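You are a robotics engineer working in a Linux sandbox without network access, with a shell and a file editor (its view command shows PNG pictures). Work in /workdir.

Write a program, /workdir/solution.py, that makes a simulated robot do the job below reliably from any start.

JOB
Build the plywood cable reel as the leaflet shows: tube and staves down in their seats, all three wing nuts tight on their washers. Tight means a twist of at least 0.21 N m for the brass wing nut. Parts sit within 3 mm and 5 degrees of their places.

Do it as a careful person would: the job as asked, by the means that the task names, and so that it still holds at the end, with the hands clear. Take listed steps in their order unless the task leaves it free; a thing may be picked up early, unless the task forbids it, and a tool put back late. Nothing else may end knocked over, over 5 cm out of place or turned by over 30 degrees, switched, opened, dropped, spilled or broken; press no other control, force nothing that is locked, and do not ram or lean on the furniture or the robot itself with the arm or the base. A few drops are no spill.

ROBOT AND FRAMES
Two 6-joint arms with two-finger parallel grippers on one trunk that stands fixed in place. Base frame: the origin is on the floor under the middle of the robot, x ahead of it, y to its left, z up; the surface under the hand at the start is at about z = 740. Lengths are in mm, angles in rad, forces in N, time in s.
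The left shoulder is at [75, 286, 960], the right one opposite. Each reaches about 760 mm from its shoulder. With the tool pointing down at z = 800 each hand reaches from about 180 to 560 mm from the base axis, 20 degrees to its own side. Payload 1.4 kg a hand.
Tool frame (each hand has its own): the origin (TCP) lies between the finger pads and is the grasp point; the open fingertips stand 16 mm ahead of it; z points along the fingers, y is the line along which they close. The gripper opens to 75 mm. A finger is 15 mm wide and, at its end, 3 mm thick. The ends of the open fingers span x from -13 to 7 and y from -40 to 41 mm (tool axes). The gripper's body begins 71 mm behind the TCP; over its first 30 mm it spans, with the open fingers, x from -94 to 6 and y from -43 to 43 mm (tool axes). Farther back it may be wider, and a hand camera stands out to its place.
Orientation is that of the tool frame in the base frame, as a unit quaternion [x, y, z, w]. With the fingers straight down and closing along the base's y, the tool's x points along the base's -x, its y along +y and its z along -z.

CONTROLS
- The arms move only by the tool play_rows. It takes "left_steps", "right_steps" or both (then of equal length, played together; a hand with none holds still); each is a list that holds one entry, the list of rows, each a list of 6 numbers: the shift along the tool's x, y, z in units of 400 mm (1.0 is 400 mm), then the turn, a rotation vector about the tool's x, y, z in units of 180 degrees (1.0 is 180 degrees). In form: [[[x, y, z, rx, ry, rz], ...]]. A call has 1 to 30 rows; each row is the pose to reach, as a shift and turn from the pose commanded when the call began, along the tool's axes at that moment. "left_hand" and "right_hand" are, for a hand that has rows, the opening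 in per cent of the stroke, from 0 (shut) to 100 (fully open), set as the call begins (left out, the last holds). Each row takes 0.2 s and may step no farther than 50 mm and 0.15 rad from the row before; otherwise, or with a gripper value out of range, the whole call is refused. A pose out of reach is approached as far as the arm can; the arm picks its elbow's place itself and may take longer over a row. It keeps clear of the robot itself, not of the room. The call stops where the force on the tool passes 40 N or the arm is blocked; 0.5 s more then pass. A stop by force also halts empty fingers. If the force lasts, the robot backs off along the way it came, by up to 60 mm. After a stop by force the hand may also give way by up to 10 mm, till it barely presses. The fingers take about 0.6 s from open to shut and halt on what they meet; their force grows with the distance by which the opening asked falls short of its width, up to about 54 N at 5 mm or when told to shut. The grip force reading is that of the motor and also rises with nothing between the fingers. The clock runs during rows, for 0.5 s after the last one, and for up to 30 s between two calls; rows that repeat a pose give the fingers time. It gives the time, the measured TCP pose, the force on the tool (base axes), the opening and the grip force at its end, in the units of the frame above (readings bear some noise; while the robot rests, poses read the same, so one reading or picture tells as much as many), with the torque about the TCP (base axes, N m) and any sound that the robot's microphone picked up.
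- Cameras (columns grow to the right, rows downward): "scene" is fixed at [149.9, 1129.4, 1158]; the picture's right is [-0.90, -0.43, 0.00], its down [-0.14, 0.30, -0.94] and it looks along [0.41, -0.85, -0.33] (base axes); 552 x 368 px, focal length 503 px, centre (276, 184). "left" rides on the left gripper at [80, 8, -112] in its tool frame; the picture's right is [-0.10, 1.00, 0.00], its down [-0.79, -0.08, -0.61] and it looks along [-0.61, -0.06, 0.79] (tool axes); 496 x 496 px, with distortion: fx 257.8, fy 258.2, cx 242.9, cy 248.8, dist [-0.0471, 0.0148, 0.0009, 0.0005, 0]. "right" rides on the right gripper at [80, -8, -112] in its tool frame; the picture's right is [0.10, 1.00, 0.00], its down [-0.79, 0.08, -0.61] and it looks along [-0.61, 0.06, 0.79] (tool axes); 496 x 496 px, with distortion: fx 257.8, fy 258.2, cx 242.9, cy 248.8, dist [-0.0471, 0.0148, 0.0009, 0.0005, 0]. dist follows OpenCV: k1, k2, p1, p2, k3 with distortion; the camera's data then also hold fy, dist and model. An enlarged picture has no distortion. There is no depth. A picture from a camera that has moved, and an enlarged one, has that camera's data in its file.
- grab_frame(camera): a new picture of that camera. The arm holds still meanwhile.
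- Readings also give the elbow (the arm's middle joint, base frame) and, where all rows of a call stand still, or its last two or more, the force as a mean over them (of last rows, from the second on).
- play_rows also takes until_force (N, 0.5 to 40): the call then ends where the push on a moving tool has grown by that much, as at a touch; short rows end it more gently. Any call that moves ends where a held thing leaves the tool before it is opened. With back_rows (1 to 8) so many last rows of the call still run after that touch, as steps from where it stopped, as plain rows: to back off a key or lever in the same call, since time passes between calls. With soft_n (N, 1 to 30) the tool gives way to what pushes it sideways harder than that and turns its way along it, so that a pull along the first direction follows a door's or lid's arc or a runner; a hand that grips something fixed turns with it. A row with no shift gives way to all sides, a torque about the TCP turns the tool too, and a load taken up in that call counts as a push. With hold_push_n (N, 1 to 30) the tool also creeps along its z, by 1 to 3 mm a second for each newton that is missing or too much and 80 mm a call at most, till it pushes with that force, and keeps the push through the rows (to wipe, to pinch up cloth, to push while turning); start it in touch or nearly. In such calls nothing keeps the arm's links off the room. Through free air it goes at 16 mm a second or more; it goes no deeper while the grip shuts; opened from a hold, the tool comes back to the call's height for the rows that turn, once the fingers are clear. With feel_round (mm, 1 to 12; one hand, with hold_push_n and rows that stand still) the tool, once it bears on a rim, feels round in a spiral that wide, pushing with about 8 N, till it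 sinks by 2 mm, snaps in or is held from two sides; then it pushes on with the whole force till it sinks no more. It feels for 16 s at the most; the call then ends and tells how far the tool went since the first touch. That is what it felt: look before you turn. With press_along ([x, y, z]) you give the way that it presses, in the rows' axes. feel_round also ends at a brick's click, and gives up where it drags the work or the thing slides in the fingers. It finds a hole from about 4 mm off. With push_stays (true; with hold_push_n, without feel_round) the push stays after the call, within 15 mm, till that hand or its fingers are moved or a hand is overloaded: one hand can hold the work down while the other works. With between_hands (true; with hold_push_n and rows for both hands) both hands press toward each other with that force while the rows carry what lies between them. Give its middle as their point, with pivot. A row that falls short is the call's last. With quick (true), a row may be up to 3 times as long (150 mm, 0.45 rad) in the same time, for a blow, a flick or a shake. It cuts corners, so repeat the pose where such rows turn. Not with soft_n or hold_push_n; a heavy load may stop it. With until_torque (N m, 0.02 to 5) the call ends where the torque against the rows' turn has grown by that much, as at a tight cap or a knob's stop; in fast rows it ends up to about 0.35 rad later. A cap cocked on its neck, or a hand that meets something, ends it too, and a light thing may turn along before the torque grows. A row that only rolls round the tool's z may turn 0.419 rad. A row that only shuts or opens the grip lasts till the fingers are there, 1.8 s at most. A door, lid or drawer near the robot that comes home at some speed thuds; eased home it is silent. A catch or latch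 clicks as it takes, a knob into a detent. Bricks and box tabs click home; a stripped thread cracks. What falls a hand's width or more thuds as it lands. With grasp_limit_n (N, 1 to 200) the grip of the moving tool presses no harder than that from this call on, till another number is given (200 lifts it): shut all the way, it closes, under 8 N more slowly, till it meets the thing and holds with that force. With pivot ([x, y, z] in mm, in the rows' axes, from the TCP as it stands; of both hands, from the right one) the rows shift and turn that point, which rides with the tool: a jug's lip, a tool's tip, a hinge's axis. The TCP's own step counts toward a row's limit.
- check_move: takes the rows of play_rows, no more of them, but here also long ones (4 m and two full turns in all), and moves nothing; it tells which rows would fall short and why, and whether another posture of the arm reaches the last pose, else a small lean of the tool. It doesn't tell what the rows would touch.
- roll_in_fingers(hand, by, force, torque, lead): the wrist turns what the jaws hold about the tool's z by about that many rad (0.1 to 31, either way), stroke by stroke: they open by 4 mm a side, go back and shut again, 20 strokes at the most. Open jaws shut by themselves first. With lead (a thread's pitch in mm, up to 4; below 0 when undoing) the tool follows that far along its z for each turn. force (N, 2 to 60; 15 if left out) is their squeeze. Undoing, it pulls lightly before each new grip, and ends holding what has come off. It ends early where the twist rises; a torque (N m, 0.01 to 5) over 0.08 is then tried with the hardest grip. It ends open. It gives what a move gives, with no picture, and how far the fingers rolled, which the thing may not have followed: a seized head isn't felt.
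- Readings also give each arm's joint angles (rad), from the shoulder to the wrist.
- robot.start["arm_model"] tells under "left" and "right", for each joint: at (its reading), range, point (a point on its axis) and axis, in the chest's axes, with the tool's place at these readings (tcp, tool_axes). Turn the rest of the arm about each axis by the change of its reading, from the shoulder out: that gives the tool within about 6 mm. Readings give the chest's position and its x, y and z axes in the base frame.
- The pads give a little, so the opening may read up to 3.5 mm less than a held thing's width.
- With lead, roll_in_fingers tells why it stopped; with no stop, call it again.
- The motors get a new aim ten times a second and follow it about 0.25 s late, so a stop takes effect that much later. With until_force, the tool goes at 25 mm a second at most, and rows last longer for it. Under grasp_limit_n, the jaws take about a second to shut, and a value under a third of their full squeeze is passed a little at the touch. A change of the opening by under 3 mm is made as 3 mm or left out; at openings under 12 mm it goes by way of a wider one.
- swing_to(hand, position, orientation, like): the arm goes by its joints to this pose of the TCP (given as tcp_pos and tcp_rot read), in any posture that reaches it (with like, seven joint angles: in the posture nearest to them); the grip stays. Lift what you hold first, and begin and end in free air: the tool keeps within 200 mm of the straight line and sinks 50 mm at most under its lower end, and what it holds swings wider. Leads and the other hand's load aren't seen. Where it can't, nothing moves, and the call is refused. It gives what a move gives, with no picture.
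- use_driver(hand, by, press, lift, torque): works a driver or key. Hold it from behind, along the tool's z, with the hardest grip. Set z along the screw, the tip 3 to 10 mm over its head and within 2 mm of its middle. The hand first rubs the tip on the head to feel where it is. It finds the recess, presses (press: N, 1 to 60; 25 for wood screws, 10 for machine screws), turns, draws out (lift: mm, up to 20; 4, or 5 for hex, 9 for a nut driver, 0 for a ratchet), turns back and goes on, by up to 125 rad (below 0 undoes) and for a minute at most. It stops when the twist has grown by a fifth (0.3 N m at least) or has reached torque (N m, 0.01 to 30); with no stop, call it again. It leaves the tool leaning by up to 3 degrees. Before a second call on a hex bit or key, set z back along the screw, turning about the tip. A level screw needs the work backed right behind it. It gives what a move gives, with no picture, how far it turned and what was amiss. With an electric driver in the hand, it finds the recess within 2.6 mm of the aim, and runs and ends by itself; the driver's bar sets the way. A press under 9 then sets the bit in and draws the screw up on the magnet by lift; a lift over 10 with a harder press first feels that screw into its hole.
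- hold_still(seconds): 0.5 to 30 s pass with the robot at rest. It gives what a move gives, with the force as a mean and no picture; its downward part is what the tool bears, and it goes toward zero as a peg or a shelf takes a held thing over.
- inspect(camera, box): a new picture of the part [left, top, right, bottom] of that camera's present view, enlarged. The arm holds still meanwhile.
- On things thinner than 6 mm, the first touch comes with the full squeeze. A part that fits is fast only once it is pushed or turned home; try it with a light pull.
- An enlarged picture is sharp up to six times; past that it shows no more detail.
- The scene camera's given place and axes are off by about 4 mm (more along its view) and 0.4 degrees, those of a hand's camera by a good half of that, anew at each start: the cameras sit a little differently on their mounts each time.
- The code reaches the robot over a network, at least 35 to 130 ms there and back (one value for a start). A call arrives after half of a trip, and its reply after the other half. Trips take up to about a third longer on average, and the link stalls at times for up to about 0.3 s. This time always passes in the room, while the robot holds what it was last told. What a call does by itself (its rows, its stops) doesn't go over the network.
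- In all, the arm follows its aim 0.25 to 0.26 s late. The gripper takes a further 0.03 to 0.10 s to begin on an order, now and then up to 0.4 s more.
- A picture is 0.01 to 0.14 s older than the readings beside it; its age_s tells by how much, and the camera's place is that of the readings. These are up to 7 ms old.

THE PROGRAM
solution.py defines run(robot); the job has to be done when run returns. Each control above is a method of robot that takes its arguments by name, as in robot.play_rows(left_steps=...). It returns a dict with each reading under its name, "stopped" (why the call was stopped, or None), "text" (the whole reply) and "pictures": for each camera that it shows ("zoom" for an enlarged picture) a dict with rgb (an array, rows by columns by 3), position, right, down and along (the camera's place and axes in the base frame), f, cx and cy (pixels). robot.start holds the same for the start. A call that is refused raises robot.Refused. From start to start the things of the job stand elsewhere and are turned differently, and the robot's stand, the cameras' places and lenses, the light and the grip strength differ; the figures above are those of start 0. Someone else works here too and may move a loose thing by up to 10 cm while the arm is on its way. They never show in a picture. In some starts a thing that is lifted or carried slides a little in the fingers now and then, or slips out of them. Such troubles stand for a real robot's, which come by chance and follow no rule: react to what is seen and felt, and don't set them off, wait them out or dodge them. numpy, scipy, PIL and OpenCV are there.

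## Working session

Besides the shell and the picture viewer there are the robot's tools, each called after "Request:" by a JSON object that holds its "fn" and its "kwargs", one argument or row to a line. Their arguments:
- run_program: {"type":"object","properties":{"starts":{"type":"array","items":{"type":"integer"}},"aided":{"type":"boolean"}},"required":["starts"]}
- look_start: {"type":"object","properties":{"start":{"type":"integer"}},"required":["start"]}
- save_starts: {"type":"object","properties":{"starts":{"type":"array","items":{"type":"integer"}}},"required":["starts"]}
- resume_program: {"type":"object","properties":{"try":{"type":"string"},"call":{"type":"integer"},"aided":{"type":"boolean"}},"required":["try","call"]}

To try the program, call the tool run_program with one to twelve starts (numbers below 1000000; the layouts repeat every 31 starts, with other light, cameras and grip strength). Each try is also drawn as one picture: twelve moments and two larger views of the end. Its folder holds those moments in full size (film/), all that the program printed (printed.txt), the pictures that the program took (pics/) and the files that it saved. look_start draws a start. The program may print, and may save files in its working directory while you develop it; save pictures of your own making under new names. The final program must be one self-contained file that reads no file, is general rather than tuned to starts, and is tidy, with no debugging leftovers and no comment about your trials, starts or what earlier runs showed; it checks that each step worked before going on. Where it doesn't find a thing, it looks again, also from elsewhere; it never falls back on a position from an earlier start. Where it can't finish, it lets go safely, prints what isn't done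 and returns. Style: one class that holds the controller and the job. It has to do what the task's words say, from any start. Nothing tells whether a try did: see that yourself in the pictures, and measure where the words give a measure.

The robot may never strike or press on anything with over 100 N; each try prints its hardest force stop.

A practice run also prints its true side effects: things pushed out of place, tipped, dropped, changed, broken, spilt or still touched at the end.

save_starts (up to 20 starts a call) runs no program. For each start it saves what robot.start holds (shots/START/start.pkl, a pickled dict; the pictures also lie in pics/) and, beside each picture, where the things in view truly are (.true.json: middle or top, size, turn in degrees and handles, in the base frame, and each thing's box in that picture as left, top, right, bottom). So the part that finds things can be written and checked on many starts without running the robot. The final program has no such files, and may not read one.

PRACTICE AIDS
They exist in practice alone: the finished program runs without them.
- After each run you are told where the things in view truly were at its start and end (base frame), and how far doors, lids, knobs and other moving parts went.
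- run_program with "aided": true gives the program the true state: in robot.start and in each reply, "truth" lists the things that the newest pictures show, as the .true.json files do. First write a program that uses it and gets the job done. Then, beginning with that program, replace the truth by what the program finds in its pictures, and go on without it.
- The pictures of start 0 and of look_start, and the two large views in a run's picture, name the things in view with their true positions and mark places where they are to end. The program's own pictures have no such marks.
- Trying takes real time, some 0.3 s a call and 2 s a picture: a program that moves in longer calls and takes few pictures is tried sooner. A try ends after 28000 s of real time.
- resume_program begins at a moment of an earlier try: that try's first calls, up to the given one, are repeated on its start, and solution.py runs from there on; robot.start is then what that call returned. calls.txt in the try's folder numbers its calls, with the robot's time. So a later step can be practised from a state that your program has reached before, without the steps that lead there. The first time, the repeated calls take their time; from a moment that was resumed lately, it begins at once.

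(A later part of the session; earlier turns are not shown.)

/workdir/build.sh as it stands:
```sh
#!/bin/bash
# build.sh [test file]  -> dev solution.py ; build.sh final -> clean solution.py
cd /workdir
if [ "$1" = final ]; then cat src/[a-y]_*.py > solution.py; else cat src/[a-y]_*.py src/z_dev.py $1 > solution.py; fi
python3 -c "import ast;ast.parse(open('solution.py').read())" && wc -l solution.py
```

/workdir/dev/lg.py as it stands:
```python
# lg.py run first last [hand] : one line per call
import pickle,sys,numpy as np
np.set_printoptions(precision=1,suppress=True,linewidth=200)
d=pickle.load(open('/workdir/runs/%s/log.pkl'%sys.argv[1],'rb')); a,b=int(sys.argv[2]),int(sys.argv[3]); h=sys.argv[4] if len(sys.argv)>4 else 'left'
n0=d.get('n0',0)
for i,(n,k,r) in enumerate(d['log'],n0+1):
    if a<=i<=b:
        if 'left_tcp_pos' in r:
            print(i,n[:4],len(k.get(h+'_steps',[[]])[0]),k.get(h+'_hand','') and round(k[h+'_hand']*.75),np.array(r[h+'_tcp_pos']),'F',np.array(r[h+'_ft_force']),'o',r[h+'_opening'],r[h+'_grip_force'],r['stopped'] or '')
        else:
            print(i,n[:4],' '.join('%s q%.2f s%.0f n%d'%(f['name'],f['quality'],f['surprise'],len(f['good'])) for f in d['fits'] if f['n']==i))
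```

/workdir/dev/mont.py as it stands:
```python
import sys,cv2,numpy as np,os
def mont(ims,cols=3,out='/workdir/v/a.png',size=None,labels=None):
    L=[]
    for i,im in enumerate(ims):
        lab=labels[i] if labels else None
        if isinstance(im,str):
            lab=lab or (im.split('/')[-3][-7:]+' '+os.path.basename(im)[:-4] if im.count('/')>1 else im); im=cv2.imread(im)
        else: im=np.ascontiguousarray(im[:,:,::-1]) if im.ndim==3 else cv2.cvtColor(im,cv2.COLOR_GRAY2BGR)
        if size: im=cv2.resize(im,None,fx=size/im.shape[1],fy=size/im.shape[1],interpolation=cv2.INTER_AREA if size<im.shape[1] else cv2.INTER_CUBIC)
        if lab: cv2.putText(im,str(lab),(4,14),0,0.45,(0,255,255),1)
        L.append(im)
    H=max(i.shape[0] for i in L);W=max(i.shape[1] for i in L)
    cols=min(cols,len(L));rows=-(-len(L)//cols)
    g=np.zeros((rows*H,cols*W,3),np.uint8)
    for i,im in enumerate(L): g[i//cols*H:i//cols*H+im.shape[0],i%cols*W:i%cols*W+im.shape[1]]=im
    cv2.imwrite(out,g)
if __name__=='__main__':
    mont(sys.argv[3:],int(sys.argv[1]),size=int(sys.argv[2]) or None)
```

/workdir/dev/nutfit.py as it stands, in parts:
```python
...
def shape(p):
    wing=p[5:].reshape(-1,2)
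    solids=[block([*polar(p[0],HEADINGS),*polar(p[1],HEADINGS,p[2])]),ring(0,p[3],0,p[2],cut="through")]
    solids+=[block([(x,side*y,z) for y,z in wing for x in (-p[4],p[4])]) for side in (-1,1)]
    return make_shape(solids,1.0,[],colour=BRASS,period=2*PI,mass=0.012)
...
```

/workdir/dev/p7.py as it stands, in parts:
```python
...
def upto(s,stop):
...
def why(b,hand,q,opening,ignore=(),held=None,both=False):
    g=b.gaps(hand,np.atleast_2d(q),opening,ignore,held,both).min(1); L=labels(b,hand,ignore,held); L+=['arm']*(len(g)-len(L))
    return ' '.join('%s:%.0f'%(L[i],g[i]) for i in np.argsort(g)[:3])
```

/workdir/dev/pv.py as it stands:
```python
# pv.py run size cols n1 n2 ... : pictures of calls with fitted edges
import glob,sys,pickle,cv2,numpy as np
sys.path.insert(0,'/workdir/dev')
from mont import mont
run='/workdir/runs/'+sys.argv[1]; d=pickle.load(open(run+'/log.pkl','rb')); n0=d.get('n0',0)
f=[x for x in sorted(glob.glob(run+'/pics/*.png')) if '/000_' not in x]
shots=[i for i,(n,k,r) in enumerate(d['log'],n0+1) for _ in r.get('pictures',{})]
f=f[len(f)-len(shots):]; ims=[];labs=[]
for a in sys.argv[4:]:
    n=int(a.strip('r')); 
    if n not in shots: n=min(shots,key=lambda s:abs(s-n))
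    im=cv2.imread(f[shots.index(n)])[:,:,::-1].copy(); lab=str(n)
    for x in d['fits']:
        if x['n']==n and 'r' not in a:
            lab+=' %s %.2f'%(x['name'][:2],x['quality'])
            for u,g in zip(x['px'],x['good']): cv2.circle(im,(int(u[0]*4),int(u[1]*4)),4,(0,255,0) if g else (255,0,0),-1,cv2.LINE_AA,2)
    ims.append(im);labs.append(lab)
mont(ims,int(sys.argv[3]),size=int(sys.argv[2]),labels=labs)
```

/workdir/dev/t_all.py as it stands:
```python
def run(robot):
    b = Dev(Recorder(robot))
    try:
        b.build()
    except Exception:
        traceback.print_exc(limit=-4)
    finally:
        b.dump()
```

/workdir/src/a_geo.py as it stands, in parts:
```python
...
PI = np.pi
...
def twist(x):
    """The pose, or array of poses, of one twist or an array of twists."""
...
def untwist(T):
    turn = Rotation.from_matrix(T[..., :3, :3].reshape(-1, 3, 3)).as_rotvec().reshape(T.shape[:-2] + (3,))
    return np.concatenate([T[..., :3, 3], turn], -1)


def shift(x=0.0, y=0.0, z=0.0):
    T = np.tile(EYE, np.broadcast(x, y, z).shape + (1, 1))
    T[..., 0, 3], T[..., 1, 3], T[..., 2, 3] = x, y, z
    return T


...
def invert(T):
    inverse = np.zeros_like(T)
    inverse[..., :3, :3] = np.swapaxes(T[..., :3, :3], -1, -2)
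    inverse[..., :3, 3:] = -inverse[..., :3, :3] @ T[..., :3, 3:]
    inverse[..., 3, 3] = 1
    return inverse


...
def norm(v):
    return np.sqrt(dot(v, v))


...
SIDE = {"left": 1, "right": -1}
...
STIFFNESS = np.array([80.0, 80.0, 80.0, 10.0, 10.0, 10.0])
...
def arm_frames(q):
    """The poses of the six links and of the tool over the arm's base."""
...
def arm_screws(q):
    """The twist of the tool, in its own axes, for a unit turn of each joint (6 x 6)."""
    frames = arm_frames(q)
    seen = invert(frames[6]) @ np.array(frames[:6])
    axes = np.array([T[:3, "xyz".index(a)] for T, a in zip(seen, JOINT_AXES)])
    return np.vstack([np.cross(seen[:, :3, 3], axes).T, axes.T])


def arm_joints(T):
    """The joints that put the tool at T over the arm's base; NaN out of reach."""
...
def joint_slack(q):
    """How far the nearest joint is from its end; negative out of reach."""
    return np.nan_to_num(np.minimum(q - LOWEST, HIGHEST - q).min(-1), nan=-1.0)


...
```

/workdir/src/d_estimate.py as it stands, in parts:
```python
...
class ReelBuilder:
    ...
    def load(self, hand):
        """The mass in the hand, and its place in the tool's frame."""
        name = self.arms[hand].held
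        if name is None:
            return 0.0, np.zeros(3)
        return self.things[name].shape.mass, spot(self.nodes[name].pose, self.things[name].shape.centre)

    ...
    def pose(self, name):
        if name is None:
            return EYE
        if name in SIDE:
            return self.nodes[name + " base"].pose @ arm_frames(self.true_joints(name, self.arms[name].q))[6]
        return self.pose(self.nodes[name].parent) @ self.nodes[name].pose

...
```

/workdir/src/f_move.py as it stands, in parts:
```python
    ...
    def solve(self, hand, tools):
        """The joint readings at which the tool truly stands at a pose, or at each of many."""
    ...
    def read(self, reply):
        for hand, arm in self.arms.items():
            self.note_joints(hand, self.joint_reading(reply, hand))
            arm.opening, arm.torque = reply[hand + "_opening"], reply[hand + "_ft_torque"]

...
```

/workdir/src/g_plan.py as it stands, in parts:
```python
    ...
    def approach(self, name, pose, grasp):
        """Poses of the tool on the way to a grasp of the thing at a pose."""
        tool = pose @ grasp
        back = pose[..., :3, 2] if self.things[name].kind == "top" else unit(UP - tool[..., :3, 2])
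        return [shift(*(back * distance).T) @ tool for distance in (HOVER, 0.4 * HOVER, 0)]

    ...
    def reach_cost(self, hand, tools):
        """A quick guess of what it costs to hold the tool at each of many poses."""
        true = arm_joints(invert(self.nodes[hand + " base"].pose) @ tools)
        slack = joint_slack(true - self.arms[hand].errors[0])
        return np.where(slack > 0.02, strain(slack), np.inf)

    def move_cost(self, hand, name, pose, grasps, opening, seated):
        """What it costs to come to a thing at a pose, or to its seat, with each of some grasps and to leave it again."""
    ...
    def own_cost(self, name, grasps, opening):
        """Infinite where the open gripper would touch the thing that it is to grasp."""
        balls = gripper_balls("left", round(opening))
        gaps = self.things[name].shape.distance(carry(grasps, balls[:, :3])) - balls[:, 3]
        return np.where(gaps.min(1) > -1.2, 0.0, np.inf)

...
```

```bash
cd /workdir; cat > dev/q2.py <<'E'
import pickle,sys,numpy as np
sys.path.insert(0,'/workdir')
exec(open('/workdir/src/a_geo.py').read())
np.set_printoptions(precision=3,suppress=True,linewidth=200)
d=pickle.load(open('/workdir/runs/026_start26/log.pkl','rb'))
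def jr(reply,hand):
    side=SIDE[hand]; return (np.delete(reply[hand + "_joint angles"], 2) - np.array([0, 0, PI / 2, 0, PI / 2, 0])) * [-side, 1, 1, 1, side, -side]
hand='right'; cmd=arm_frames(jr(d['start'],hand))[6]
for i,(n,k,r) in enumerate(d['log'],1):
    if n=='play_rows' and hand+'_steps' in k:
        cmd=cmd@twist(np.array(k[hand+'_steps'][0][-1])*[400,400,400,PI,PI,PI])
    if n=='swing_to' and k['hand']==hand:
        T=shift(*k['position']); T[:3,:3]=Rotation.from_quat(k['orientation']).as_matrix(); cmd=invert(shift(60,-300,960))@T
    if 114<=i<=135 and n=='play_rows' and hand+'_steps' in k: print(i,jr(r,hand),np.round((arm_joints(cmd)-jr(r,hand))*1000).astype(int),np.array(r[hand+'_ft_force']).round())
E
python3 dev/q2.py; grep -n "stave 1" runs/026_start26/printed.txt | head; python3 dev/lg.py 026_start26 135 145
```

```text
115 [ 0.077  0.895 -0.709  0.841  0.049 -0.12 ] [  4  20  -5 -27   8 -10] [-12.  -2.  -2.]
117 [ 0.086  0.984 -0.676  0.723  0.042 -0.113] [  4  13  31 -35  -6  10] [-3. -0.  2.]
118 [ 0.086  0.986 -0.674  0.71   0.035 -0.113] [  4  11  29 -22   1  10] [ 9. -1.  7.]
119 [ 0.079  0.911 -0.707  0.829  0.046 -0.117] [ -3 -49  -6   1   9  -8] [ 1. -0. -5.]
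121 [ 1.005  0.909 -0.707  0.951 -0.358  0.693] [ -3   5 -19 -18 -12  12] [-7. -9. -4.]
124 [ 0.995  1.084 -0.957  1.018 -0.366  0.689] [ -5 -41  10 -29 -10  -7] [ 5.  7. -2.]
126 [ 0.995  1.08  -0.958  1.018 -0.366  0.689] [ -3 -43  -2 -11   1   2] [ 6. 11. -2.]
127 [ 0.995  1.079 -0.943  1.005 -0.361  0.7  ] [ -3  -9 -18   0   0   2] [-2. -2. -2.]
128 [ 0.995  1.077 -0.953  1.011 -0.361  0.7  ] [ -3 -47   8 -16   2   1] [ 7. 13. -0.]
129 [ 0.995  1.073 -0.943  1.005 -0.361  0.702] [ -4  -6 -14  -6   4   0] [ 0.  0. -1.]
131 [ 0.995  1.086 -0.925  0.986 -0.359  0.702] [ -3  31 -23  10   1   0] [-1.  0.  3.]
132 [ 1.002  1.119 -0.992  1.028 -0.365  0.709] [ -1  28  28  16 -20   7] [2. 4. 5.]
133 [ 1.     1.129 -1.033  1.059 -0.368  0.707] [ -2 -17  42 -38   4   2] [ -8. -13.  -2.]
134 [ 1.     1.134 -1.058  1.063 -0.368  0.707] [ -2 -22  67 -42   4   2] [2. 3. 2.]
135 [-0.597 -0.106  0.262  1.216  0.002  0.002] [-11 -12   8   5  11 -14] [ 5. -2.  2.]
21:[113 167s] plan stave 1 r123/4 0s
22:[120 180s] plan stave 1 r136/5 0s
23:[131 194s] stave 1 lowered 5.92
24:[132 195s] stave 1 pressed -1.45
26:[134 196s] END stave 1 done
135 play 0  [ 266.2  441.  1001.3] F [ 0.4 -0.5 -1.6] o 29.8 0.1 
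136 play 14 4 [459.4 588.4 835.3] F [-9.8 -6.1 -0.5] o 3.7 0.0 
137 insp top q0.84 s6 n195
138 play 6  [462.4 588.6 802.5] F [-1.8 -0.7  2.6] o 3.7 0.1 
139 insp top q0.88 s2 n164
140 play 6  [462.3 589.3 783.3] F [-1.2  0.   2.3] o 3.7 0.1 
141 play 1 75 [463.  590.9 785.4] F [1.7 0.3 0.7] o 22.3 0.1 stopped in row 1 (left hand): the force on the tool passed its limit at 40 N (the readings are from after the stop); the commanded pose is now the measured one
142 swin 0  [462.9 591.6 786.5] F [-6.6 -3.6 -1.1] o 21.7 0.1 
143 play 1  [462.6 592.1 786.8] F [-6.2 -3.4 -0.8] o 21.7 0.0 
144 play 1 4 [462.5 591.8 786.9] F [ 0.3 -0.9 -0.6] o 3.7 0.0 
145 play 9  [461.1 587.8 833.2] F [-1.1  0.9 -4.5] o 3.7 0.1 
```

```bash
cd /workdir; cat > dev/q3.py <<'E'
import pickle,sys,numpy as np
exec(open('/workdir/src/a_geo.py').read())
np.set_printoptions(precision=1,suppress=True,linewidth=200)
def jr(reply,hand):
    side=SIDE[hand]; return (np.delete(reply[hand + "_joint angles"], 2) - np.array([0, 0, PI / 2, 0, PI / 2, 0])) * [-side, 1, 1, 1, side, -side]
def rows(run,hand):
    d=pickle.load(open('/workdir/runs/%s/log.pkl'%run,'rb')); out=[]
    cmd=arm_frames(jr(d['start'],hand))[6]
    for i,(n,k,r) in enumerate(d['log'],1):
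        if n=='play_rows' and hand+'_steps' in k:
            cmd=cmd@twist(np.array(k[hand+'_steps'][0][-1])*[400,400,400,PI,PI,PI])
        if n=='swing_to' and k['hand']==hand:
            T=shift(*k['position']); T[:3,:3]=Rotation.from_quat(k['orientation']).as_matrix(); cmd=invert(shift(60,300*SIDE[hand],960))@T
        if n=='play_rows' and hand+'_steps' in k:
            q=jr(r,hand); T=arm_frames(q)[6]; J=arm_screws(q); R=T[:3,:3]
            tau=(R@J[:3]/1000).T@np.array(r[hand+'_ft_force'])+(R@J[3:]).T@np.array(r[hand+'_ft_torque'])
            e=-tau/STIFFNESS; true=arm_frames(q+e)[6]
            out.append((i,q,e,arm_joints(cmd)-q,(true-cmd)[:3,3],R@untwist(invert(cmd)@true)[3:]))
    return out
if __name__=='__main__':
    for i,q,e,m,dp,dr in rows(sys.argv[1],sys.argv[2]):
        if int(sys.argv[3])<=i<=int(sys.argv[4]): print(i,'%.2f'%q[2],np.round(e*1000).astype(int),np.round(m*1000).astype(int),dp,np.round(dr*1000).astype(int))
E
python3 dev/q3.py 026_start26 right 0 136
```

```text
1 0.09 [ -2   2  20 138 -16 -10] [ -5 -25   9   8  -4 -12] [-32.2  -1.   -0.8] [-10 167   2]
4 -0.30 [  -4   -7  -21 -150  -18  -17] [ -5   6   1 -15  -3 -11] [33.8 -4.9 25.4] [ -29 -169   -3]
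7 -0.18 [  4   9  26 166  20  11] [  5 -22   1  19   4  16] [-38.5  -7.9 -13.8] [-39 199   5]
10 -0.27 [   0  -19  -40 -238    9   16] [  6  18 -21  -8   6  17] [48.9 17.1 46.3] [ 110 -265    1]
13 -0.30 [  4   1  14 118   7  -4] [  6 -28   2  12 -10  -8] [-18.4 -17.9 -20.7] [-99 110   3]
16 -0.05 [ -2   6  24 145 -13  -7] [ -1 -29  20   6 -11  -7] [-24.2 -22.1  -4.1] [-119  132    1]
20 0.26 [  0   7  26 137   7   6] [ -8 -13   9 -12  10  13] [-32.   23.   -6.3] [ 99 158  13]
45 0.62 [ 4  3  7 12 14 -9] [  4   9  15 -11  20 -18] [-2.7 -0.3  3.1] [-2 16 -7]
47 0.76 [  3   8   5 -17  10   0] [  3  19  12 -18  20  13] [ 3.4 -2.   3. ] [-12 -22  11]
48 0.76 [ 4 11 11  4 10  3] [  3  19   9 -11  15   6] [-3.4 -0.1  1.1] [-3  9  2]
49 0.61 [ -6 -10 -12   2  -2   0] [ -7 -23  -8  16   0 -11] [ 3.  -0.7 -2.4] [-2  2 -6]
51 -0.51 [   3  -20  -40 -252   11   18] [  2  28 -40 -26  -9  18] [20.1 32.5 69.4] [ 225 -153   19]
54 -0.36 [ 5 15 10 24 14 12] [  0  14  16 -47  -3   8] [-11.9  -6.8  -8.2] [-45  50  13]
56 -0.36 [  2 -14   4  66  -2   3] [ -2 -33  -5 -15   4   3] [-12.  -15.  -25.9] [-91  59  -1]
57 -0.36 [ -2 -13 -18 -93  -1   6] [  0  -3  -6 -19   3   0] [10.9 13.1 22.1] [ 79 -54  -8]
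58 -0.36 [ -6  -7  15 119 -25  -5] [ -1 -33  -2 -18   5   1] [-13.6 -32.5 -39.6] [-163   84  -20]
59 -0.36 [ 0  2 10 63  1 -4] [ -1  -1  -8 -14   4   2] [-12.  -16.7 -20. ] [-86  53   3]
60 -0.35 [  0   2  29 198  -7  -5] [  0 -33  -4 -16   5   1] [-30.7 -47.1 -58.8] [-238  155   -4]
61 -0.35 [ -3  -3   3  28 -12  -1] [ -2  -2  -7 -12   3   0] [ -3.4 -10.9  -9.1] [-47  20 -11]
62 -0.35 [ -3 -12   3  48 -11  -6] [ -1 -35  -3 -18   5   1] [ -6.1 -15.3 -24.7] [-87  43  -8]
64 -0.35 [  2 -17  -6   8   1  -1] [ -2 -34  -8 -14   5   0] [ -4.8  -3.6 -14.1] [-36  22   2]
65 -0.35 [ -4  -9  11  99 -15  -7] [ -3 -35  -4 -17   5   1] [-13.2 -26.2 -36.9] [-141   76   -9]
66 -0.35 [ -4 -20  -6  11 -12  -5] [ -2 -35  -4 -17   5   1] [ -0.1  -7.3 -12.1] [-44  11 -10]
67 -0.35 [ -6 -16  -5   9 -14  -7] [ -2 -35  -4 -17   5   1] [  0.9  -8.4 -14.4] [-48  11 -11]
68 -0.35 [   2  -13  -20 -105   11    5] [ -1  -4  -6 -21   3   3] [ 8.5 17.8 24.9] [ 92 -57   8]
69 -0.35 [ -5 -11   7  75 -15  -3] [ -2 -36  -2 -18   7   1] [ -9.  -21.3 -30.4] [-114   60  -15]
70 -0.35 [ -2  -6  15 122  -9 -10] [ -2 -34  -4 -17   5   1] [-18.4 -29.9 -42.4] [-163   96   -1]
72 -0.35 [  2 -11   4  56   2  -2] [ -3 -33  -7 -15   6   1] [-11.9 -13.4 -27.2] [-87  57   3]
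73 -0.35 [ -2 -10  -8 -34  -1   3] [ -3  -3  -6 -23  -3   2] [1.1 2.9 6.5] [ 17 -10   1]
74 -0.35 [ 2  2  4 22  9  6] [ -4  -2  -2 -21   6   1] [ -9.2  -5.7 -10.9] [-39  35   5]
75 -0.35 [ -8 -11 -12 -54 -13  -1] [ -2  -1  -3 -13   3   0] [10.6  4.3 15.4] [ 40 -43 -18]
76 -0.35 [ -5  -7 -11 -58  -5   1] [ -1  -1  -3 -14   7   3] [ 9.5  5.9 14.1] [ 42 -42 -11]
77 -0.35 [   7  -12  -20 -106   20    6] [ -1  -1  -5 -21   4   1] [ 5.3 20.9 26.2] [ 99 -54  18]
78 -0.35 [  0  -6  -6 -26   4   1] [ -1  -2  -2 -13   5   0] [1.5 3.5 6. ] [ 18 -12   0]
80 -0.35 [ 1 -1  1 11  5  0] [ -1   0  -6 -15   2   6] [-4.7 -4.9 -6.2] [-28  17   8]
81 -0.35 [ -5  -7  -8 -38  -9   0] [ -2  -5  -4 -16   4   1] [6.2 1.7 6.4] [ 17 -24 -12]
82 -0.35 [  0  -4  -5 -23  -2  -3] [ -1  -2  -4 -19   3   1] [1.1 0.4 2.4] [ 1 -9  0]
83 -0.35 [ -6   7  19 105 -17  -8] [ -3  -2  -4 -20   4   1] [-14.3 -29.6 -30.1] [-141   75  -11]
84 -0.35 [  -6  -16  -21 -100  -11   -3] [ -1  -2  -5 -11   3   1] [16.6 12.8 29. ] [ 88 -78 -14]
85 -0.35 [ -3  -5  -7 -35  -3  -4] [ -1  -1  -4 -16   5   1] [4.8 2.  6.6] [ 15 -23  -4]
86 -0.35 [   6    9  -21 -173   18    3] [-4 33 -6 -6 -2 -1] [13.7 35.5 47.3] [ 178 -108   23]
87 -0.32 [-13  39  49 227 -27 -18] [-6  4 36 50  7 -7] [-20.3 -44.5 -41.2] [-201  110  -21]
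88 -0.32 [  -2   -7  -20 -120    4   -1] [-3  1  1  1  8 -1] [16.6 22.3 32.9] [119 -92  -2]
89 -0.32 [   2   -5  -17 -100    7    8] [-3  1  1  1  8 -1] [11.7 20.8 26.5] [105 -70  -1]
90 -0.29 [  0   4  32 214 -10   2] [  3 -31  11  18  -8  10] [-26.5 -41.3 -49.5] [-210  140    0]
93 0.25 [ -4   5  20 115 -20 -13] [ -7 -22  21   8  13 -12] [-23.1  10.4  -4.2] [ 50 129  -1]
115 -0.71 [   5  -24  -44 -317   11  -16] [  4  20  -5 -27   8 -10] [67.6  6.2 78.2] [  22 -373    8]
117 -0.68 [  0  10  -2 -64   0   8] [  4  13  31 -35  -6  10] [15.2 -0.1 16.1] [ 10 -65   2]
118 -0.67 [  9  53  51 226  26  20] [  4  11  29 -22   1  10] [-71.5   0.7 -39.9] [ -3 314   4]
119 -0.71 [  4 -29 -15  -7  11  -2] [ -3 -49  -6   1   9  -8] [ 2.4  4.6 -7.1] [5 4 2]
121 -0.71 [  -3  -34  -47 -290  -13   44] [ -3   5 -19 -18 -12  12] [34.1 55.6 62.5] [ 306 -170  -27]
124 -0.96 [ -4  -5  14 181 -20 -26] [ -5 -41  10 -29 -10  -7] [-27.6 -45.5 -30.6] [-222  127   17]
126 -0.96 [-10   1  25 277 -31 -39] [ -3 -43  -2 -11   1   2] [-34.4 -71.6 -40.6] [-335  170   20]
127 -0.94 [ -1 -20 -17 -84  -2   7] [ -3  -9 -18   0   0   2] [10.  16.9 13.1] [ 80 -52  -3]
128 -0.95 [-11  10  34 326 -27 -45] [ -3 -47   8 -16   2   1] [-42.5 -83.6 -46.8] [-392  210   26]
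129 -0.94 [-2 -7 -3  2 -2  4] [ -4  -6 -14  -6   4   0] [-2.  -3.1 -3.2] [-16   5  -4]
131 -0.92 [-4 18 10  8  0 -3] [ -3  31 -23  10   1   0] [-2.3 -5.1 -2.9] [-17   9   1]
132 -0.99 [ -4  38  30 132  -3   1] [ -1  28  28  16 -20   7] [-16.6 -24.   -9.7] [-101   80   10]
133 -1.03 [   9  -28  -43 -349   27   48] [ -2 -17  42 -38   4   2] [34.3 76.7 72.9] [ 381 -189   -9]
134 -1.06 [-4 14 14 84 -1 -9] [ -2 -22  67 -42   4   2] [-10.2 -20.  -10.2] [-99  53   5]
135 0.26 [ -3   4  21 120 -11  -7] [-11 -12   8   5  11 -14] [-25.9  16.   -5.1] [ 66 131  -2]
```

```bash
cd /workdir; cat dev/p5.py dev/p7.py dev/ed.py dev/t_w.py; ls snaps runs | head -80; df -h /workdir | tail -1
```

```text
# kinematic dry run of the planner on a survey snapshot
exec(open('/workdir/dev/replay.py').read())
class R: n=0; t=0
def park(b,h): b.arms[h].q=arm_joints(pointing(polar(250,0.6*SIDE[h],40),0.6*SIDE[h],0.2))
def go(b,h,tool,opening):
    park(b,OTHER[h]); q=b.solve(h,tool); rows=b.route(h,q,opening); b.arms[h].q=q; return len(rows)
def bring(b,name,seat=True):
    out=[]; t0=time.time(); th=b.things[name]
    for it in range(6):
        m=b.plan(name,b.seats(name) if seat else None); 
        if it==0: c=b.chain[0][2]
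        h=m.hand; g=m.grasp
        a=b.approach(name,b.pose(name),g.pose); n1=go(b,h,a[0],g.opening)
        b.anchor(name,h,invert(g.pose),np.ones(6)); b.arms[h].held=name; th.grasp=g
        tool=b.entry(name,m.place)[0]@g.pose if m.last and seat else b.approach(name,m.place,g.pose)[0]
        n2=go(b,h,tool,g.width or 20); b.arms[h].held=None
        lean=np.degrees(np.arccos(-a[0][2,2])); lean2=np.degrees(np.arccos(-tool[2,2]))
        out.append('%s%s(%.0f>%.0f,%d,%d)'%(h[0].upper(),'~' if g.width is None else '',lean,lean2,n1,n2))
        b.anchor(name,None,m.result,np.ones(6)); b.arms[h].q=b.solve(h,b.approach(name,b.entry(name,m.place)[-1] if m.last and seat else m.place,g.pose)[0])
        if m.last:
            if seat: b.reparent(name,'reel'); th.seat=b.nodes[name].pose
            break
    return '%s %.0f %s %.0fs'%(name,c,' '.join(out),time.time()-t0)
for s in map(int,sys.argv[1:]):
    b=Dev.restore(R(),glob.glob(f'/workdir/snaps/{s}/*.pkl')[0]); o=[]; b.say=lambda *a:0; s<12 and b.place_board()
    place,blk=b.choose_station(); b.kept=(b.centre('reel')[:2],place)
    for name in blk:
        try: o.append(bring(b,name,False))
        except Trouble as e: o.append('!!! %s'%e)
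    b.nodes['reel'].pose[:2,3]=place; b.kept=None
    for name in b.others(None):
        if kind_of(name)=='nut' and b.shaded(name):
            try: o.append('SHADE '+bring(b,name,False))
            except Trouble as e: o.append('!!! shade %s'%e)
    for name in ['tube','stave 0','stave 1','stave 2','top','hub','washer 0','washer 1','washer 2','nut 0','nut 1','nut 2']:
        try: o.append(bring(b,name))
        except Trouble as e:
            o.append('!!! %s %s'%(name,e)); 
            for a in b.arms.values(): a.held=None
            b.anchor(name,None,b.seats(name)[0],np.ones(6)); b.reparent(name,'reel'); b.things[name].seat=b.nodes[name].pose
    print(s,' | '.join(o),flush=True)
# dry run up to a named part, then pickle-less interactive debugging:  exec after setting S (layout) and UPTO
src=open('/workdir/dev/p5.py').read(); exec(src[:src.index('for s in map')])
def upto(s,stop):
    b=Dev.restore(R(),glob.glob(f'/workdir/snaps/{s}/*.pkl')[0]); b.say=lambda *a:0; b.place_board()
    place,blk=b.choose_station(); b.kept=(b.centre('reel')[:2],place)
    for name in blk: bring(b,name,False)
    b.nodes['reel'].pose[:2,3]=place; b.kept=None
    for name in ['tube','stave 0','stave 1','stave 2','top','hub','washer 0','washer 1','washer 2','nut 0','nut 1','nut 2']:
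        if name==stop: return b
        if name.startswith('nut') or FULL: bring(b,name); continue
        b.anchor(name,None,b.seats(name)[0],np.ones(6)); b.reparent(name,'reel'); b.things[name].seat=b.nodes[name].pose
FULL=False
def labels(b,hand,ignore=(),held=None):
    return ['platform']+['heldplat']*(held is not None)+['table','rest','back']+[n for n in b.others(held) if not {n,b.nodes[n].parent}&{hand,*ignore}]
def why(b,hand,q,opening,ignore=(),held=None,both=False):
    g=b.gaps(hand,np.atleast_2d(q),opening,ignore,held,both).min(1); L=labels(b,hand,ignore,held); L+=['arm']*(len(g)-len(L))
    return ' '.join('%s:%.0f'%(L[i],g[i]) for i in np.argsort(g)[:3])
def sub(f,a,b,n=1):
    f='/workdir/src/'+f if not f.startswith(('/','src','dev')) else f
    s=open(f).read(); assert s.count(a)>=1,(f,a); assert n==0 or s.count(a)==n,(f,a,s.count(a)); open(f,'w').write(s.replace(a,b))
def run(robot):
    b = Dev.restore(Recorder(robot), '/workdir/runs/018_start6/snap_0271.pkl')
    try:
        for name in ['nut 1', 'nut 2', 'nut 0']:
            b.bring(name); b.snapshot(name)
    except Exception:
        traceback.print_exc(limit=-3)
    finally:
        b.dump()
runs:
003_start4
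004_start4
005_start10
005_start13
005_start4
005_start5
005_start6
005_start7
006_start2
006_start20
006_start6
006_start8
007_start4
008_start4
009_start0
009_start12
009_start26
009_start5
010_start0
010_start1
010_start10
010_start11
010_start2
010_start3
010_start4
010_start5
010_start6
010_start7
010_start8
010_start9
011_start26
011_start5
012_start26
012_start5
013_start26
013_start5
014_start1
014_start6
015_start6
016_start6
017_start6
018_start6
019_start6
020_start6
021_start6
022_start6
023_start6
024_start6
025_start12
025_start13
025_start14
025_start15
025_start16
025_start17
025_start18
025_start19
025_start20
025_start21
025_start22
025_start23
026_start26
026_start27
026_start29
026_start30

snaps:
0
1
10
11
12
13
14
15
16
17
18
19
2
/dev/vda        252G  2.2G   79G   3% /
```

```bash
cd /workdir; ./build.sh dev/t_all.py; cat > dev/q4.py <<'E'
exec(open('/workdir/dev/p7.py').read())
for s in map(int,sys.argv[1:]):
    b=upto(s,'top'); P=b.pose('top'); th=b.things['top']; G=np.array([g.pose for g in th.shape.grasps])
    print(s,'top',P[:3,3].round(),'normal',P[:3,2],'reel',b.pose('reel')[:2,3].round(),'r',[round(norm(P[:2,3]-[60,y])) for y in (300,-300)])
    for h in SIDE:
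        rc=b.reach_cost(h,P@G); ok=np.isfinite(rc)
        if not ok.any(): print('  ',h,'unreachable'); continue
        mc=b.move_cost(h,'top',P,G[ok],4.5,False); own=b.own_cost('top',G[ok],4.5)
        print('  ',h,ok.sum(),'own ok',np.isfinite(own).sum(),'move ok',np.isfinite(mc).sum(),mc.min().round(1))
        if not np.isfinite(mc).any():
            for i in np.argsort(rc)[:3]:
                q=b.solve(h,np.array(b.approach('top',P,G[i]))); print('      ',i,joint_slack(q),why(b,h,q,4.5,['top']) if joint_slack(q).min()>0 else '')
E
OMP_NUM_THREADS=1 python3 dev/q4.py 11 15 16 17
```

```text
2346 solution.py
11 top [519. 681. 772.] normal [0.03 0.15 0.99] reel [440. 292.] r [597, 1083]
   left 12 own ok 12 move ok 0 inf
       4 [0.45 0.54 0.58] rest:-2 table:23 stave 0:104
       103 [0.01 0.21 0.29] rest:-2 table:23 stave 0:158
       108 [0.25 0.38 0.44] rest:-2 table:23 stave 0:170
   right unreachable
15 top [327. 639. 771.] normal [-0.05  0.14  0.99] reel [440. 196.] r [432, 977]
   left 71 own ok 71 move ok 0 inf
       0 [0.6  0.7  0.76] rest:-2 table:23 platform:132
       1 [0.76 0.86 0.93] rest:-3 table:22 platform:135
       2 [0.92 1.03 1.09] rest:-3 table:22 platform:138
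   right unreachable
16 top [438. 577. 772.] normal [-0.    0.15  0.99] reel [424. 252.] r [469, 955]
   left 70 own ok 70 move ok 0 inf
       0 [0.4  0.51 0.57] rest:-2 table:23 stave 0:124
       1 [0.69 0.8  0.86] rest:-3 table:22 stave 0:110
       2 [0.97 1.07 1.13] rest:-3 table:22 stave 0:97
   right unreachable
17 top [585. 532. 773.] normal [-0.05  0.14  0.99] reel [424. 164.] r [575, 984]
   left 29 own ok 29 move ok 0 inf
       3 [0.74 0.79 0.81] rest:-2 table:23 stave 0:191
       2 [0.41 0.48 0.51] rest:-2 table:23 stave 0:178
       7 [0.49 0.55 0.58] rest:-2 table:23 stave 0:180
   right unreachable
```

```bash
cd /workdir; cat > dev/moved.py <<'E'
# list jumps of things that lie far from both hands
import pickle,sys,numpy as np
for run in sys.argv[1:]:
    d=pickle.load(open('/workdir/runs/%s/log.pkl'%run,'rb')); seen=[]; out=[]; last=d['start']
    for i,(n,k,r) in enumerate(d['log'],d.get('n0',0)+1):
        if 'left_tcp_pos' in r: last=r
        if not r.get('pictures'): continue
        for t in r.get('truth') or []:
            c=np.array(t.get('centre',t.get('top',[0,0,0])),float)
            if not any(a==t['name'] and np.linalg.norm(c-b)<8 for a,b in seen):
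                seen.append((t['name'],c)); far=min(np.linalg.norm(c-last[h+'_tcp_pos']) for h in ('left','right'))
                if i>19 and far>45 and c[2]<830: out.append('%d %s %s d%.0f'%(i,t['name'],c.astype(int).tolist(),far))
    print(run,' | '.join(out))
E
python3 dev/moved.py 026_start26 026_start27 026_start29 026_start30; for s in 29 30; do grep -v "stroke\|plan\|END" runs/026_start$s/printed.txt | cut -c1-120 | tr '\n' ';'; echo; done
```

```text
026_start26 32 arbor tube [395, 213, 826] d50 | 42 arbor tube [390, 218, 814] d97 | 55 drum stave [442, 213, 817] d80 | 91 drum stave [445, 215, 809] d126 | 104 drum stave [369, 266, 822] d71 | 112 drum stave [366, 267, 809] d116 | 125 drum stave [360, 170, 816] d76 | 137 drum stave [364, 177, 815] d423
026_start27 32 bottom flange with tie rods [419, 252, 820] d64 | 44 arbor tube [422, 251, 827] d46 | 61 arbor tube [419, 252, 814] d93 | 78 drum stave [367, -222, 803] d128 | 88 drum stave [473, 247, 823] d68 | 110 drum stave [472, 248, 809] d110 | 132 drum stave [383, -226, 803] d123 | 143 drum stave [392, 208, 825] d74 | 154 drum stave [388, 208, 809] d118 | 185 drum stave [399, 301, 825] d65 | 193 drum stave [396, 302, 809] d111
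026_start29 31 brass wing nut [303, 98, 749] d256 | 55 brass wing nut [331, 367, 749] d298 | 63 bottom flange with tie rods [403, 125, 820] d72 | 78 arbor tube [403, 126, 825] d62 | 100 arbor tube [403, 124, 814] d110 | 113 drum stave [377, 80, 819] d82 | 147 drum stave [374, 72, 811] d125 | 160 drum stave [380, 172, 824] d79 | 172 drum stave [375, 172, 809] d116 | 185 drum stave [460, 123, 820] d75 | 223 drum stave [460, 128, 827] d75 | 236 drum stave [458, 126, 809] d123 | 253 drum stave [524, -380, 803] d111 | 269 drum stave [380, 80, 828] d80 | 719 brass wing nut [386, -328, 745] d59
026_start30 39 brass wing nut [349, -108, 745] d428 | 47 bottom flange with tie rods [436, 274, 820] d68 | 59 arbor tube [440, 275, 827] d54 | 67 arbor tube [436, 274, 814] d101 | 79 drum stave [493, 271, 821] d74 | 92 drum stave [490, 271, 809] d117 | 111 drum stave [494, -123, 803] d121 | 120 drum stave [414, 322, 823] d75 | 162 drum stave [411, 322, 809] d123 | 182 drum stave [568, 99, 803] d118 | 195 drum stave [407, 227, 820] d74 | 283 drum stave [407, 229, 809] d105
[19 15s] survey nut 2:0.62;   STOP 26 stopped in row 8 (right hand): the held thing left the tool; the commanded pose is now the measured one;   TEXT 26 stopped in row 8 (right hand): the held thing left the tool; the commanded pose is now the measured one;the move was cut short: stopped in row 8 (right hand): the held thing left the tool; the commanded pose is now the measu;[63 110s] stationed [402. 125. 747.];[95 153s] tube lowered 4.72;[96 154s] tube pressed -0.2;[101 158s] tube seated True [-0.36  0.48  0.36 -0.11  0.19  0.  ] 0.42;[142 201s] stave 2 lowered 3.31;[143 202s] stave 2 pressed 2.5;[148 206s] stave 2 seated True [-1.48 -0.46  5.61 -2.44  5.8  -2.66] 4.58;the stave 2 is not down in its seat;[167 235s] stave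 2 lowered 7.13;[168 236s] stave 2 pressed -1.84;[173 240s] stave 2 seated True [-0.6   0.41 -1.37 -0.06  0.13 -0.47] -1.39;[197 273s] stave 0 lowered 1.69;[231 304s] stave 0 lowered 5.48;[232 305s] stave 0 pressed -1.78;[237 309s] stave 0 seated True [-0.34  0.02 -0.86 -0.04 -0.01 -0.16] -0.81;[279 359s] stave 1 lowered 3.02;[280 360s] stave 1 pressed -2.3;[285 364s] stave 1 seated True [-0.34  0.22 -1.12  0.03  0.12  0.03] -1.16;[302 396s] top lowered 14.0;[303 398s] top pressed 7.47;[308 403s] top seated True [-0.73 -0.3  -0.1  -0.01 -0.28  0.3 ] 0.56;[329 433s] hub lowered 8.35;[330 434s] hub pressed -1.32;[335 438s] hub seated True [-0.1  -0.37 -0.89 -0.05 -0.24  0.12] -0.62;[352 461s] washer 1 lowered 1.28;[360 468s] washer 1 lowered 1.44;[365 472s] washer 1 lowered 5.76;[366 474s] washer 1 pressed 7.0;[371 478s] washer 1 seated True [-0.13  0.06 -0.18  0.07 -0.16 -0.  ] -0.15;[386 498s] washer 0 lowered 1.03;[392 504s] washer 0 lowered 1.2;[397 508s] washer 0 lowered 1.56;[403 513s] washer 0 lowered 2.25;[406 516s] washer 0 lowered 1.98;[412 521s] washer 0 lowered 4.95;[413 522s] washer 0 pressed 7.7;[418 526s] washer 0 seated True [ 0.33  0.27  0.03 -0.    0.05 -0.  ] 0.04;[435 550s] washer 2 lowered 1.37;[440 554s] washer 2 lowered 1.78;[448 561s] washer 2 lowered 2.31;[482 592s] washer 2 lowered 5.25;[483 595s] washer 2 pressed 7.25;[488 599s] washer 2 seated True [-0.41 -0.03 -0.33  0.02 -0.2   0.  ] -0.29;[514 638s] nut 0 lowered 5.57;[516 644s] nut 0 started -6.05;[624 825s] nut 2 lowered 5.64;[626 831s] nut 2 started -5.61;[749 1044s] nut 1 lowered 3.42;[751 1050s] nut 1 started -5.42;the reel is built and its nuts are tight;
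[19 15s] survey ;[47 79s] stationed [437. 270. 747.];[62 105s] tube lowered 6.22;[63 107s] tube pressed -0.95;[68 111s] tube seated True [-0.11 -0.01  0.21  0.13  0.02 -0.  ] 0.25;[87 138s] stave 2 lowered 6.61;[88 139s] stave 2 pressed -1.37;[93 144s] stave 2 seated True [-0.17 -0.79 -0.92 -0.06 -0.16  0.03] -0.7;[127 203s] stave 0 lowered 1.47;[157 236s] stave 0 lowered 9.81;[158 237s] stave 0 pressed -3.88;[163 241s] stave 0 seated True [-0.28 -0.86 -0.99 -0.07  0.07  0.95] -0.96;[204 307s] stave 1 lowered 2.34;[220 324s] stave 1 lowered 1.97;[242 347s] stave 1 lowered 2.0;[265 371s] stave 1 lowered 2.53;[278 384s] stave 1 lowered 3.13;[279 385s] stave 1 pressed 2.64;[284 389s] stave 1 seated True [-0.95 -0.19 -0.91 -0.04  0.11  0.17] -0.93;[329 450s] top lowered 12.97;[330 452s] top pressed 4.34;[335 457s] top seated True [-0.17  0.54 -0.65 -0.05 -0.02 -0.02] -0.52;[378 506s] hub lowered 9.56;[379 508s] hub pressed -1.49;[384 512s] hub seated True [ 0.63 -0.37 -0.71 -0.13 -0.08 -0.08] -0.54;[401 536s] washer 0 lowered 5.67;[402 538s] washer 0 pressed 7.12;[407 542s] washer 0 seated True [-0.22 -0.03 -0.59  0.1  -0.03 -0.01] -0.57;[425 567s] washer 2 lowered 5.37;[426 568s] washer 2 pressed 7.7;[431 573s] washer 2 seated True [-0.04  0.71 -0.05 -0.01 -0.04 -0.  ] -0.05;[449 598s] washer 1 lowered 5.39;[450 599s] washer 1 pressed 7.58;[455 604s] washer 1 seated True [ 0.15  0.53 -0.11  0.06 -0.09  0.  ] -0.09;[486 664s] nut 2 lowered 4.09;[488 670s] nut 2 started -6.16;[603 868s] nut 0 lowered 3.73;[605 874s] nut 0 started -6.09;[723 1083s] nut 1 lowered 3.77;[725 1089s] nut 1 started -5.72;the reel is built and its nuts are tight;
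```

```bash
cd /workdir; cat > dev/aims.py <<'E'
# truth of the held part at the last picture before each lowering, against where it ended
import pickle,sys,re,numpy as np
N={'tube':'arbor tube','stave':'drum stave','washer':'wide washer','hub':'hub plate','top':'top flange','nut':'brass wing nut'}
for run in sys.argv[1:]:
    d=pickle.load(open('/workdir/runs/%s/log.pkl'%run,'rb')); L=d['log']; n0=d.get('n0',0); txt=open('/workdir/runs/%s/printed.txt'%run).read()
    def truth(n,kind,near=None):
        while not L[n-1-n0][2].get('pictures'): n-=1
        ts=[t for t in L[n-1-n0][2]['truth'] if t['name'].startswith(N[kind])]
        if near is None:
            r=[e[2] for e in L[:n-n0] if 'left_tcp_pos' in e[2]][-1]; h=max(('left','right'),key=lambda h:r[h+'_grip_force']); near=r[h+'_tcp_pos']
        return (n,min(ts,key=lambda t:np.linalg.norm(np.array(t['centre'])[:2]-near[:2]))) if ts else (n,None)
    ev=re.findall(r'\[(\d+) \d+s\] (\w+)( \d)? (lowered|seated) (\S+)',txt); line=''
    for i,(n,kind,k,what,v) in enumerate(ev):
        if what!='lowered' or kind not in ('stave','washer'): continue
        end=[e for e in ev[i:] if e[1:3]==(kind,k) and e[3]=='seated']
        if not end: continue
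        m,a=truth(int(n),kind); _,b=truth(int(end[-1][0]),kind,np.array(a['centre']))
        f=[x for x in d['fits'] if x['n']==m and x['name']==kind+k]
        lean=np.degrees(np.arcsin(-f[0]['cam'][2,2])) if f else 0
        print(run[-2:],n,kind+k,v,'gap',int(n)-m,(np.array(a['centre'])-b['centre']).astype(int),'yaw',(a['yaw']-b['yaw'])*(kind=='stave'),'tilt',a['tilt'],'elev %.0f'%lean)
E
python3 dev/aims.py 026_start29 026_start30 026_start27
```

```text
29 142 stave 2 3.31 gap 5 [  1 -95  12] yaw -241.0 tilt 2 elev 38
29 167 stave 2 7.13 gap 1 [ 3 -1 15] yaw 0.0 tilt 1 elev 40
29 197 stave 0 1.69 gap 3 [ 2  0 17] yaw 1.0 tilt 0 elev 23
29 231 stave 0 5.48 gap 8 [ 2  2 18] yaw 1.0 tilt 1 elev 23
29 279 stave 1 3.02 gap 3 [ 1  3 19] yaw 0.0 tilt 2 elev 37
29 352 washer 1 1.28 gap 1 [ 1  1 22] yaw 0.0 tilt 1 elev 17
29 360 washer 1 1.44 gap 1 [ 1  0 17] yaw 0.0 tilt 1 elev 18
29 365 washer 1 5.76 gap 1 [ 0  0 20] yaw 0.0 tilt 1 elev 18
29 386 washer 0 1.03 gap 1 [ 1  0 17] yaw 0.0 tilt 1 elev 15
29 392 washer 0 1.2 gap 1 [ 0  1 21] yaw 0.0 tilt 1 elev 15
29 397 washer 0 1.56 gap 1 [-1  2 20] yaw 0.0 tilt 1 elev 16
29 403 washer 0 2.25 gap 1 [ 0  0 20] yaw 0.0 tilt 1 elev 16
29 406 washer 0 1.98 gap 1 [ 1  1 16] yaw 0.0 tilt 1 elev 16
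29 412 washer 0 4.95 gap 1 [ 0  0 18] yaw 0.0 tilt 2 elev 16
29 435 washer 2 1.37 gap 1 [ 0  4 18] yaw 0.0 tilt 1 elev 18
29 440 washer 2 1.78 gap 1 [ 1  3 19] yaw 0.0 tilt 0 elev 18
29 448 washer 2 2.31 gap 1 [ 2  2 20] yaw 0.0 tilt 2 elev 19
29 482 washer 2 5.25 gap 8 [ 2  2 18] yaw 0.0 tilt 6 elev 20
30 87 stave 2 6.61 gap 1 [ 1  2 10] yaw 0.0 tilt 1 elev 9
30 127 stave 0 1.47 gap 1 [ 2 -1 13] yaw -1.0 tilt 1 elev 24
30 157 stave 0 9.81 gap 8 [ 2  0 16] yaw -1.0 tilt 1 elev 23
30 204 stave 1 2.34 gap 1 [-1  0 11] yaw -2.0 tilt 1 elev 23
30 220 stave 1 1.97 gap 1 [-1  0  8] yaw -2.0 tilt 0 elev 23
30 242 stave 1 2.0 gap 1 [-1  0  8] yaw -2.0 tilt 0 elev 23
30 265 stave 1 2.53 gap 1 [-2  0  8] yaw -2.0 tilt 1 elev 23
30 278 stave 1 3.13 gap 1 [-1 -1  8] yaw -1.0 tilt 0 elev 23
30 401 washer 0 5.67 gap 1 [ 2 -1 21] yaw 0.0 tilt 1 elev 28
30 425 washer 2 5.37 gap 1 [ 0  0 20] yaw 0.0 tilt 1 elev 29
30 449 washer 1 5.39 gap 1 [ 1  0 19] yaw 0.0 tilt 1 elev 17
27 99 stave 0 1.02 gap 1 [ 2 -1 14] yaw 0.0 tilt 1 elev 23
27 105 stave 0 7.18 gap 1 [ 1 -1  9] yaw 0.0 tilt 0 elev 23
27 149 stave 2 7.46 gap 1 [ 4  1 16] yaw 0.0 tilt 1 elev 23
27 188 stave 1 6.08 gap 1 [ 3 -1 16] yaw 0.0 tilt 1 elev 23
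```

```bash
cd /workdir; python3 dev/lg.py 026_start30 183 206 | cut -c1-150; python3 dev/pv.py 026_start30 440 3 194 195 203 219 277 283
```

```text
183 play 10  [538.1  55.7 853. ] F [12.2 -3.2  0.6] o 29.9 0.1 
184 play 2  [534.9  56.  853.3] F [ 3.1 -0.9  0.6] o 29.9 0.1 
185 play 2  [534.9  55.2 853.6] F [ 4.6 -2.   0. ] o 29.9 0.1 
186 play 2  [537.1  55.8 855.8] F [ 7.6 -3.   1.2] o 29.9 0.1 
187 play 2  [536.1  56.7 857.1] F [ 2.1 -1.7  1.2] o 29.9 0.1 
188 play 1 0.0 [535.9  56.4 856.9] F [-8.7  3.   1.2] o 9.2 58.5 
189 play 10  [537.7  69.2 903.8] F [-10.4   2.8  -2.5] o 9.2 59.0 
190 insp stave 1 q0.88 s4 n60
191 play 21  [438.5 185.2 895. ] F [ 0.6 -0.8  1.9] o 9.2 58.6 
192 insp stave 1 q0.92 s1 n61
193 insp reel q0.81 s1 n72 stave 0 q0.97 s0 n30 stave 2 q0.89 s1 n61 tube q0.65 s0 n49 rod 0 q0.73 s0 n82 rod 1 q0.89 s1 n72 rod 2 q0.74 s0 n85 stave 
194 play 7  [453.1 205.7 873.3] F [-1.1 -1.3  2.8] o 9.1 58.9 
195 insp reel q0.73 s1 n26 rod 1 q0.84 s3 n19 stave 1 q0.95 s0 n44
196 play 2  [453.3 205.7 873.7] F [ 0.2 -0.5 -0.5] o 9.1 59.1 
197 play 2  [452.7 207.1 873.3] F [-1.4  0.2 -1.1] o 9.1 59.0 
198 play 2  [452.4 206.9 873.3] F [-0.2 -0.3 -0.1] o 9.1 59.0 
199 play 2  [452.1 205.8 873.2] F [ 0.3  0.3 -0.5] o 9.1 59.2 
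200 insp reel q0.80 s1 n20 rod 1 q0.79 s2 n14 stave 1 q0.98 s0 n42
201 play 2  [452.6 204.9 873.4] F [ 2.8 -1.5  0. ] o 9.1 59.0 
202 play 2  [452.1 205.2 873.2] F [-0.2  0.3 -0.3] o 9.1 59.0 
203 insp reel q0.83 s0 n23 rod 1 q0.93 s2 n14 stave 1 q0.93 s0 n43
204 play 5  [450.9 204.9 865.7] F [-4.3  1.2  7.1] o 9.2 59.0 
205 play 4  [452.1 204.8 870.8] F [ 5.2 -0.8 -3. ] o 9.2 59.0 
206 insp reel q0.81 s1 n16 stave 1 q0.83 s5 n42
```

View /workdir/v/a.png

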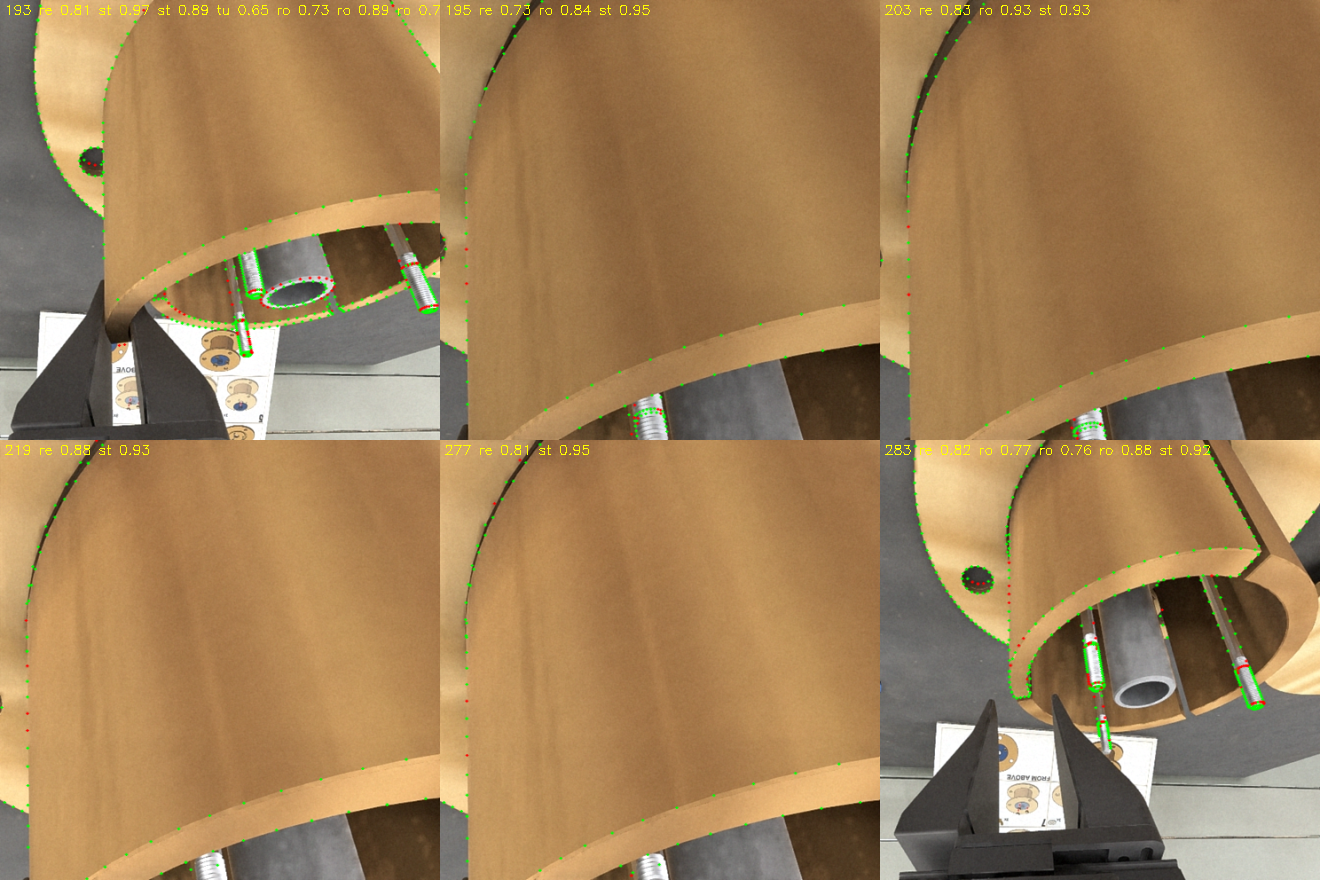

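```bash
cd /workdir; python3 - <<'E'
import pickle,numpy as np
for s in (26,27,29,30):
    d=pickle.load(open('runs/026_start%d/log.pkl'%s,'rb')); print(s,''.join(str(n) for _,n in d['settles']), d['start']['pictures']['scene']['position'],np.round(d['start']['pictures']['scene']['along'],2))
E
ls runs/026_start30/film | head -20
```

```text
26 13007776010040030102077777777777777020077777777777777717777014077777777777777777777 [-372.9 1275.4 1426. ] [ 0.58 -0.7  -0.41]
27 313410101421020402400041013041041077777777777777777777 [  90.8 1187.3 1124.8] [ 0.48 -0.83 -0.27]
29 041132155177740220013227777100614220240030401001020102002021010210777733120000100010010 [  86.1 1001.4 1170.7] [ 0.44 -0.84 -0.32]
30 2111100410010310377720442074077207730710077771777512022022000200011010110 [ 217.9 -662.8 1332.6] [ 0.3   0.76 -0.57]
00_0s.png
01_42s.png
02_90s.png
03_152s.png
04_215s.png
05_299s.png
06_414s.png
07_569s.png
08_745s.png
09_921s.png
10_1078s.png
11_1223s.png
```

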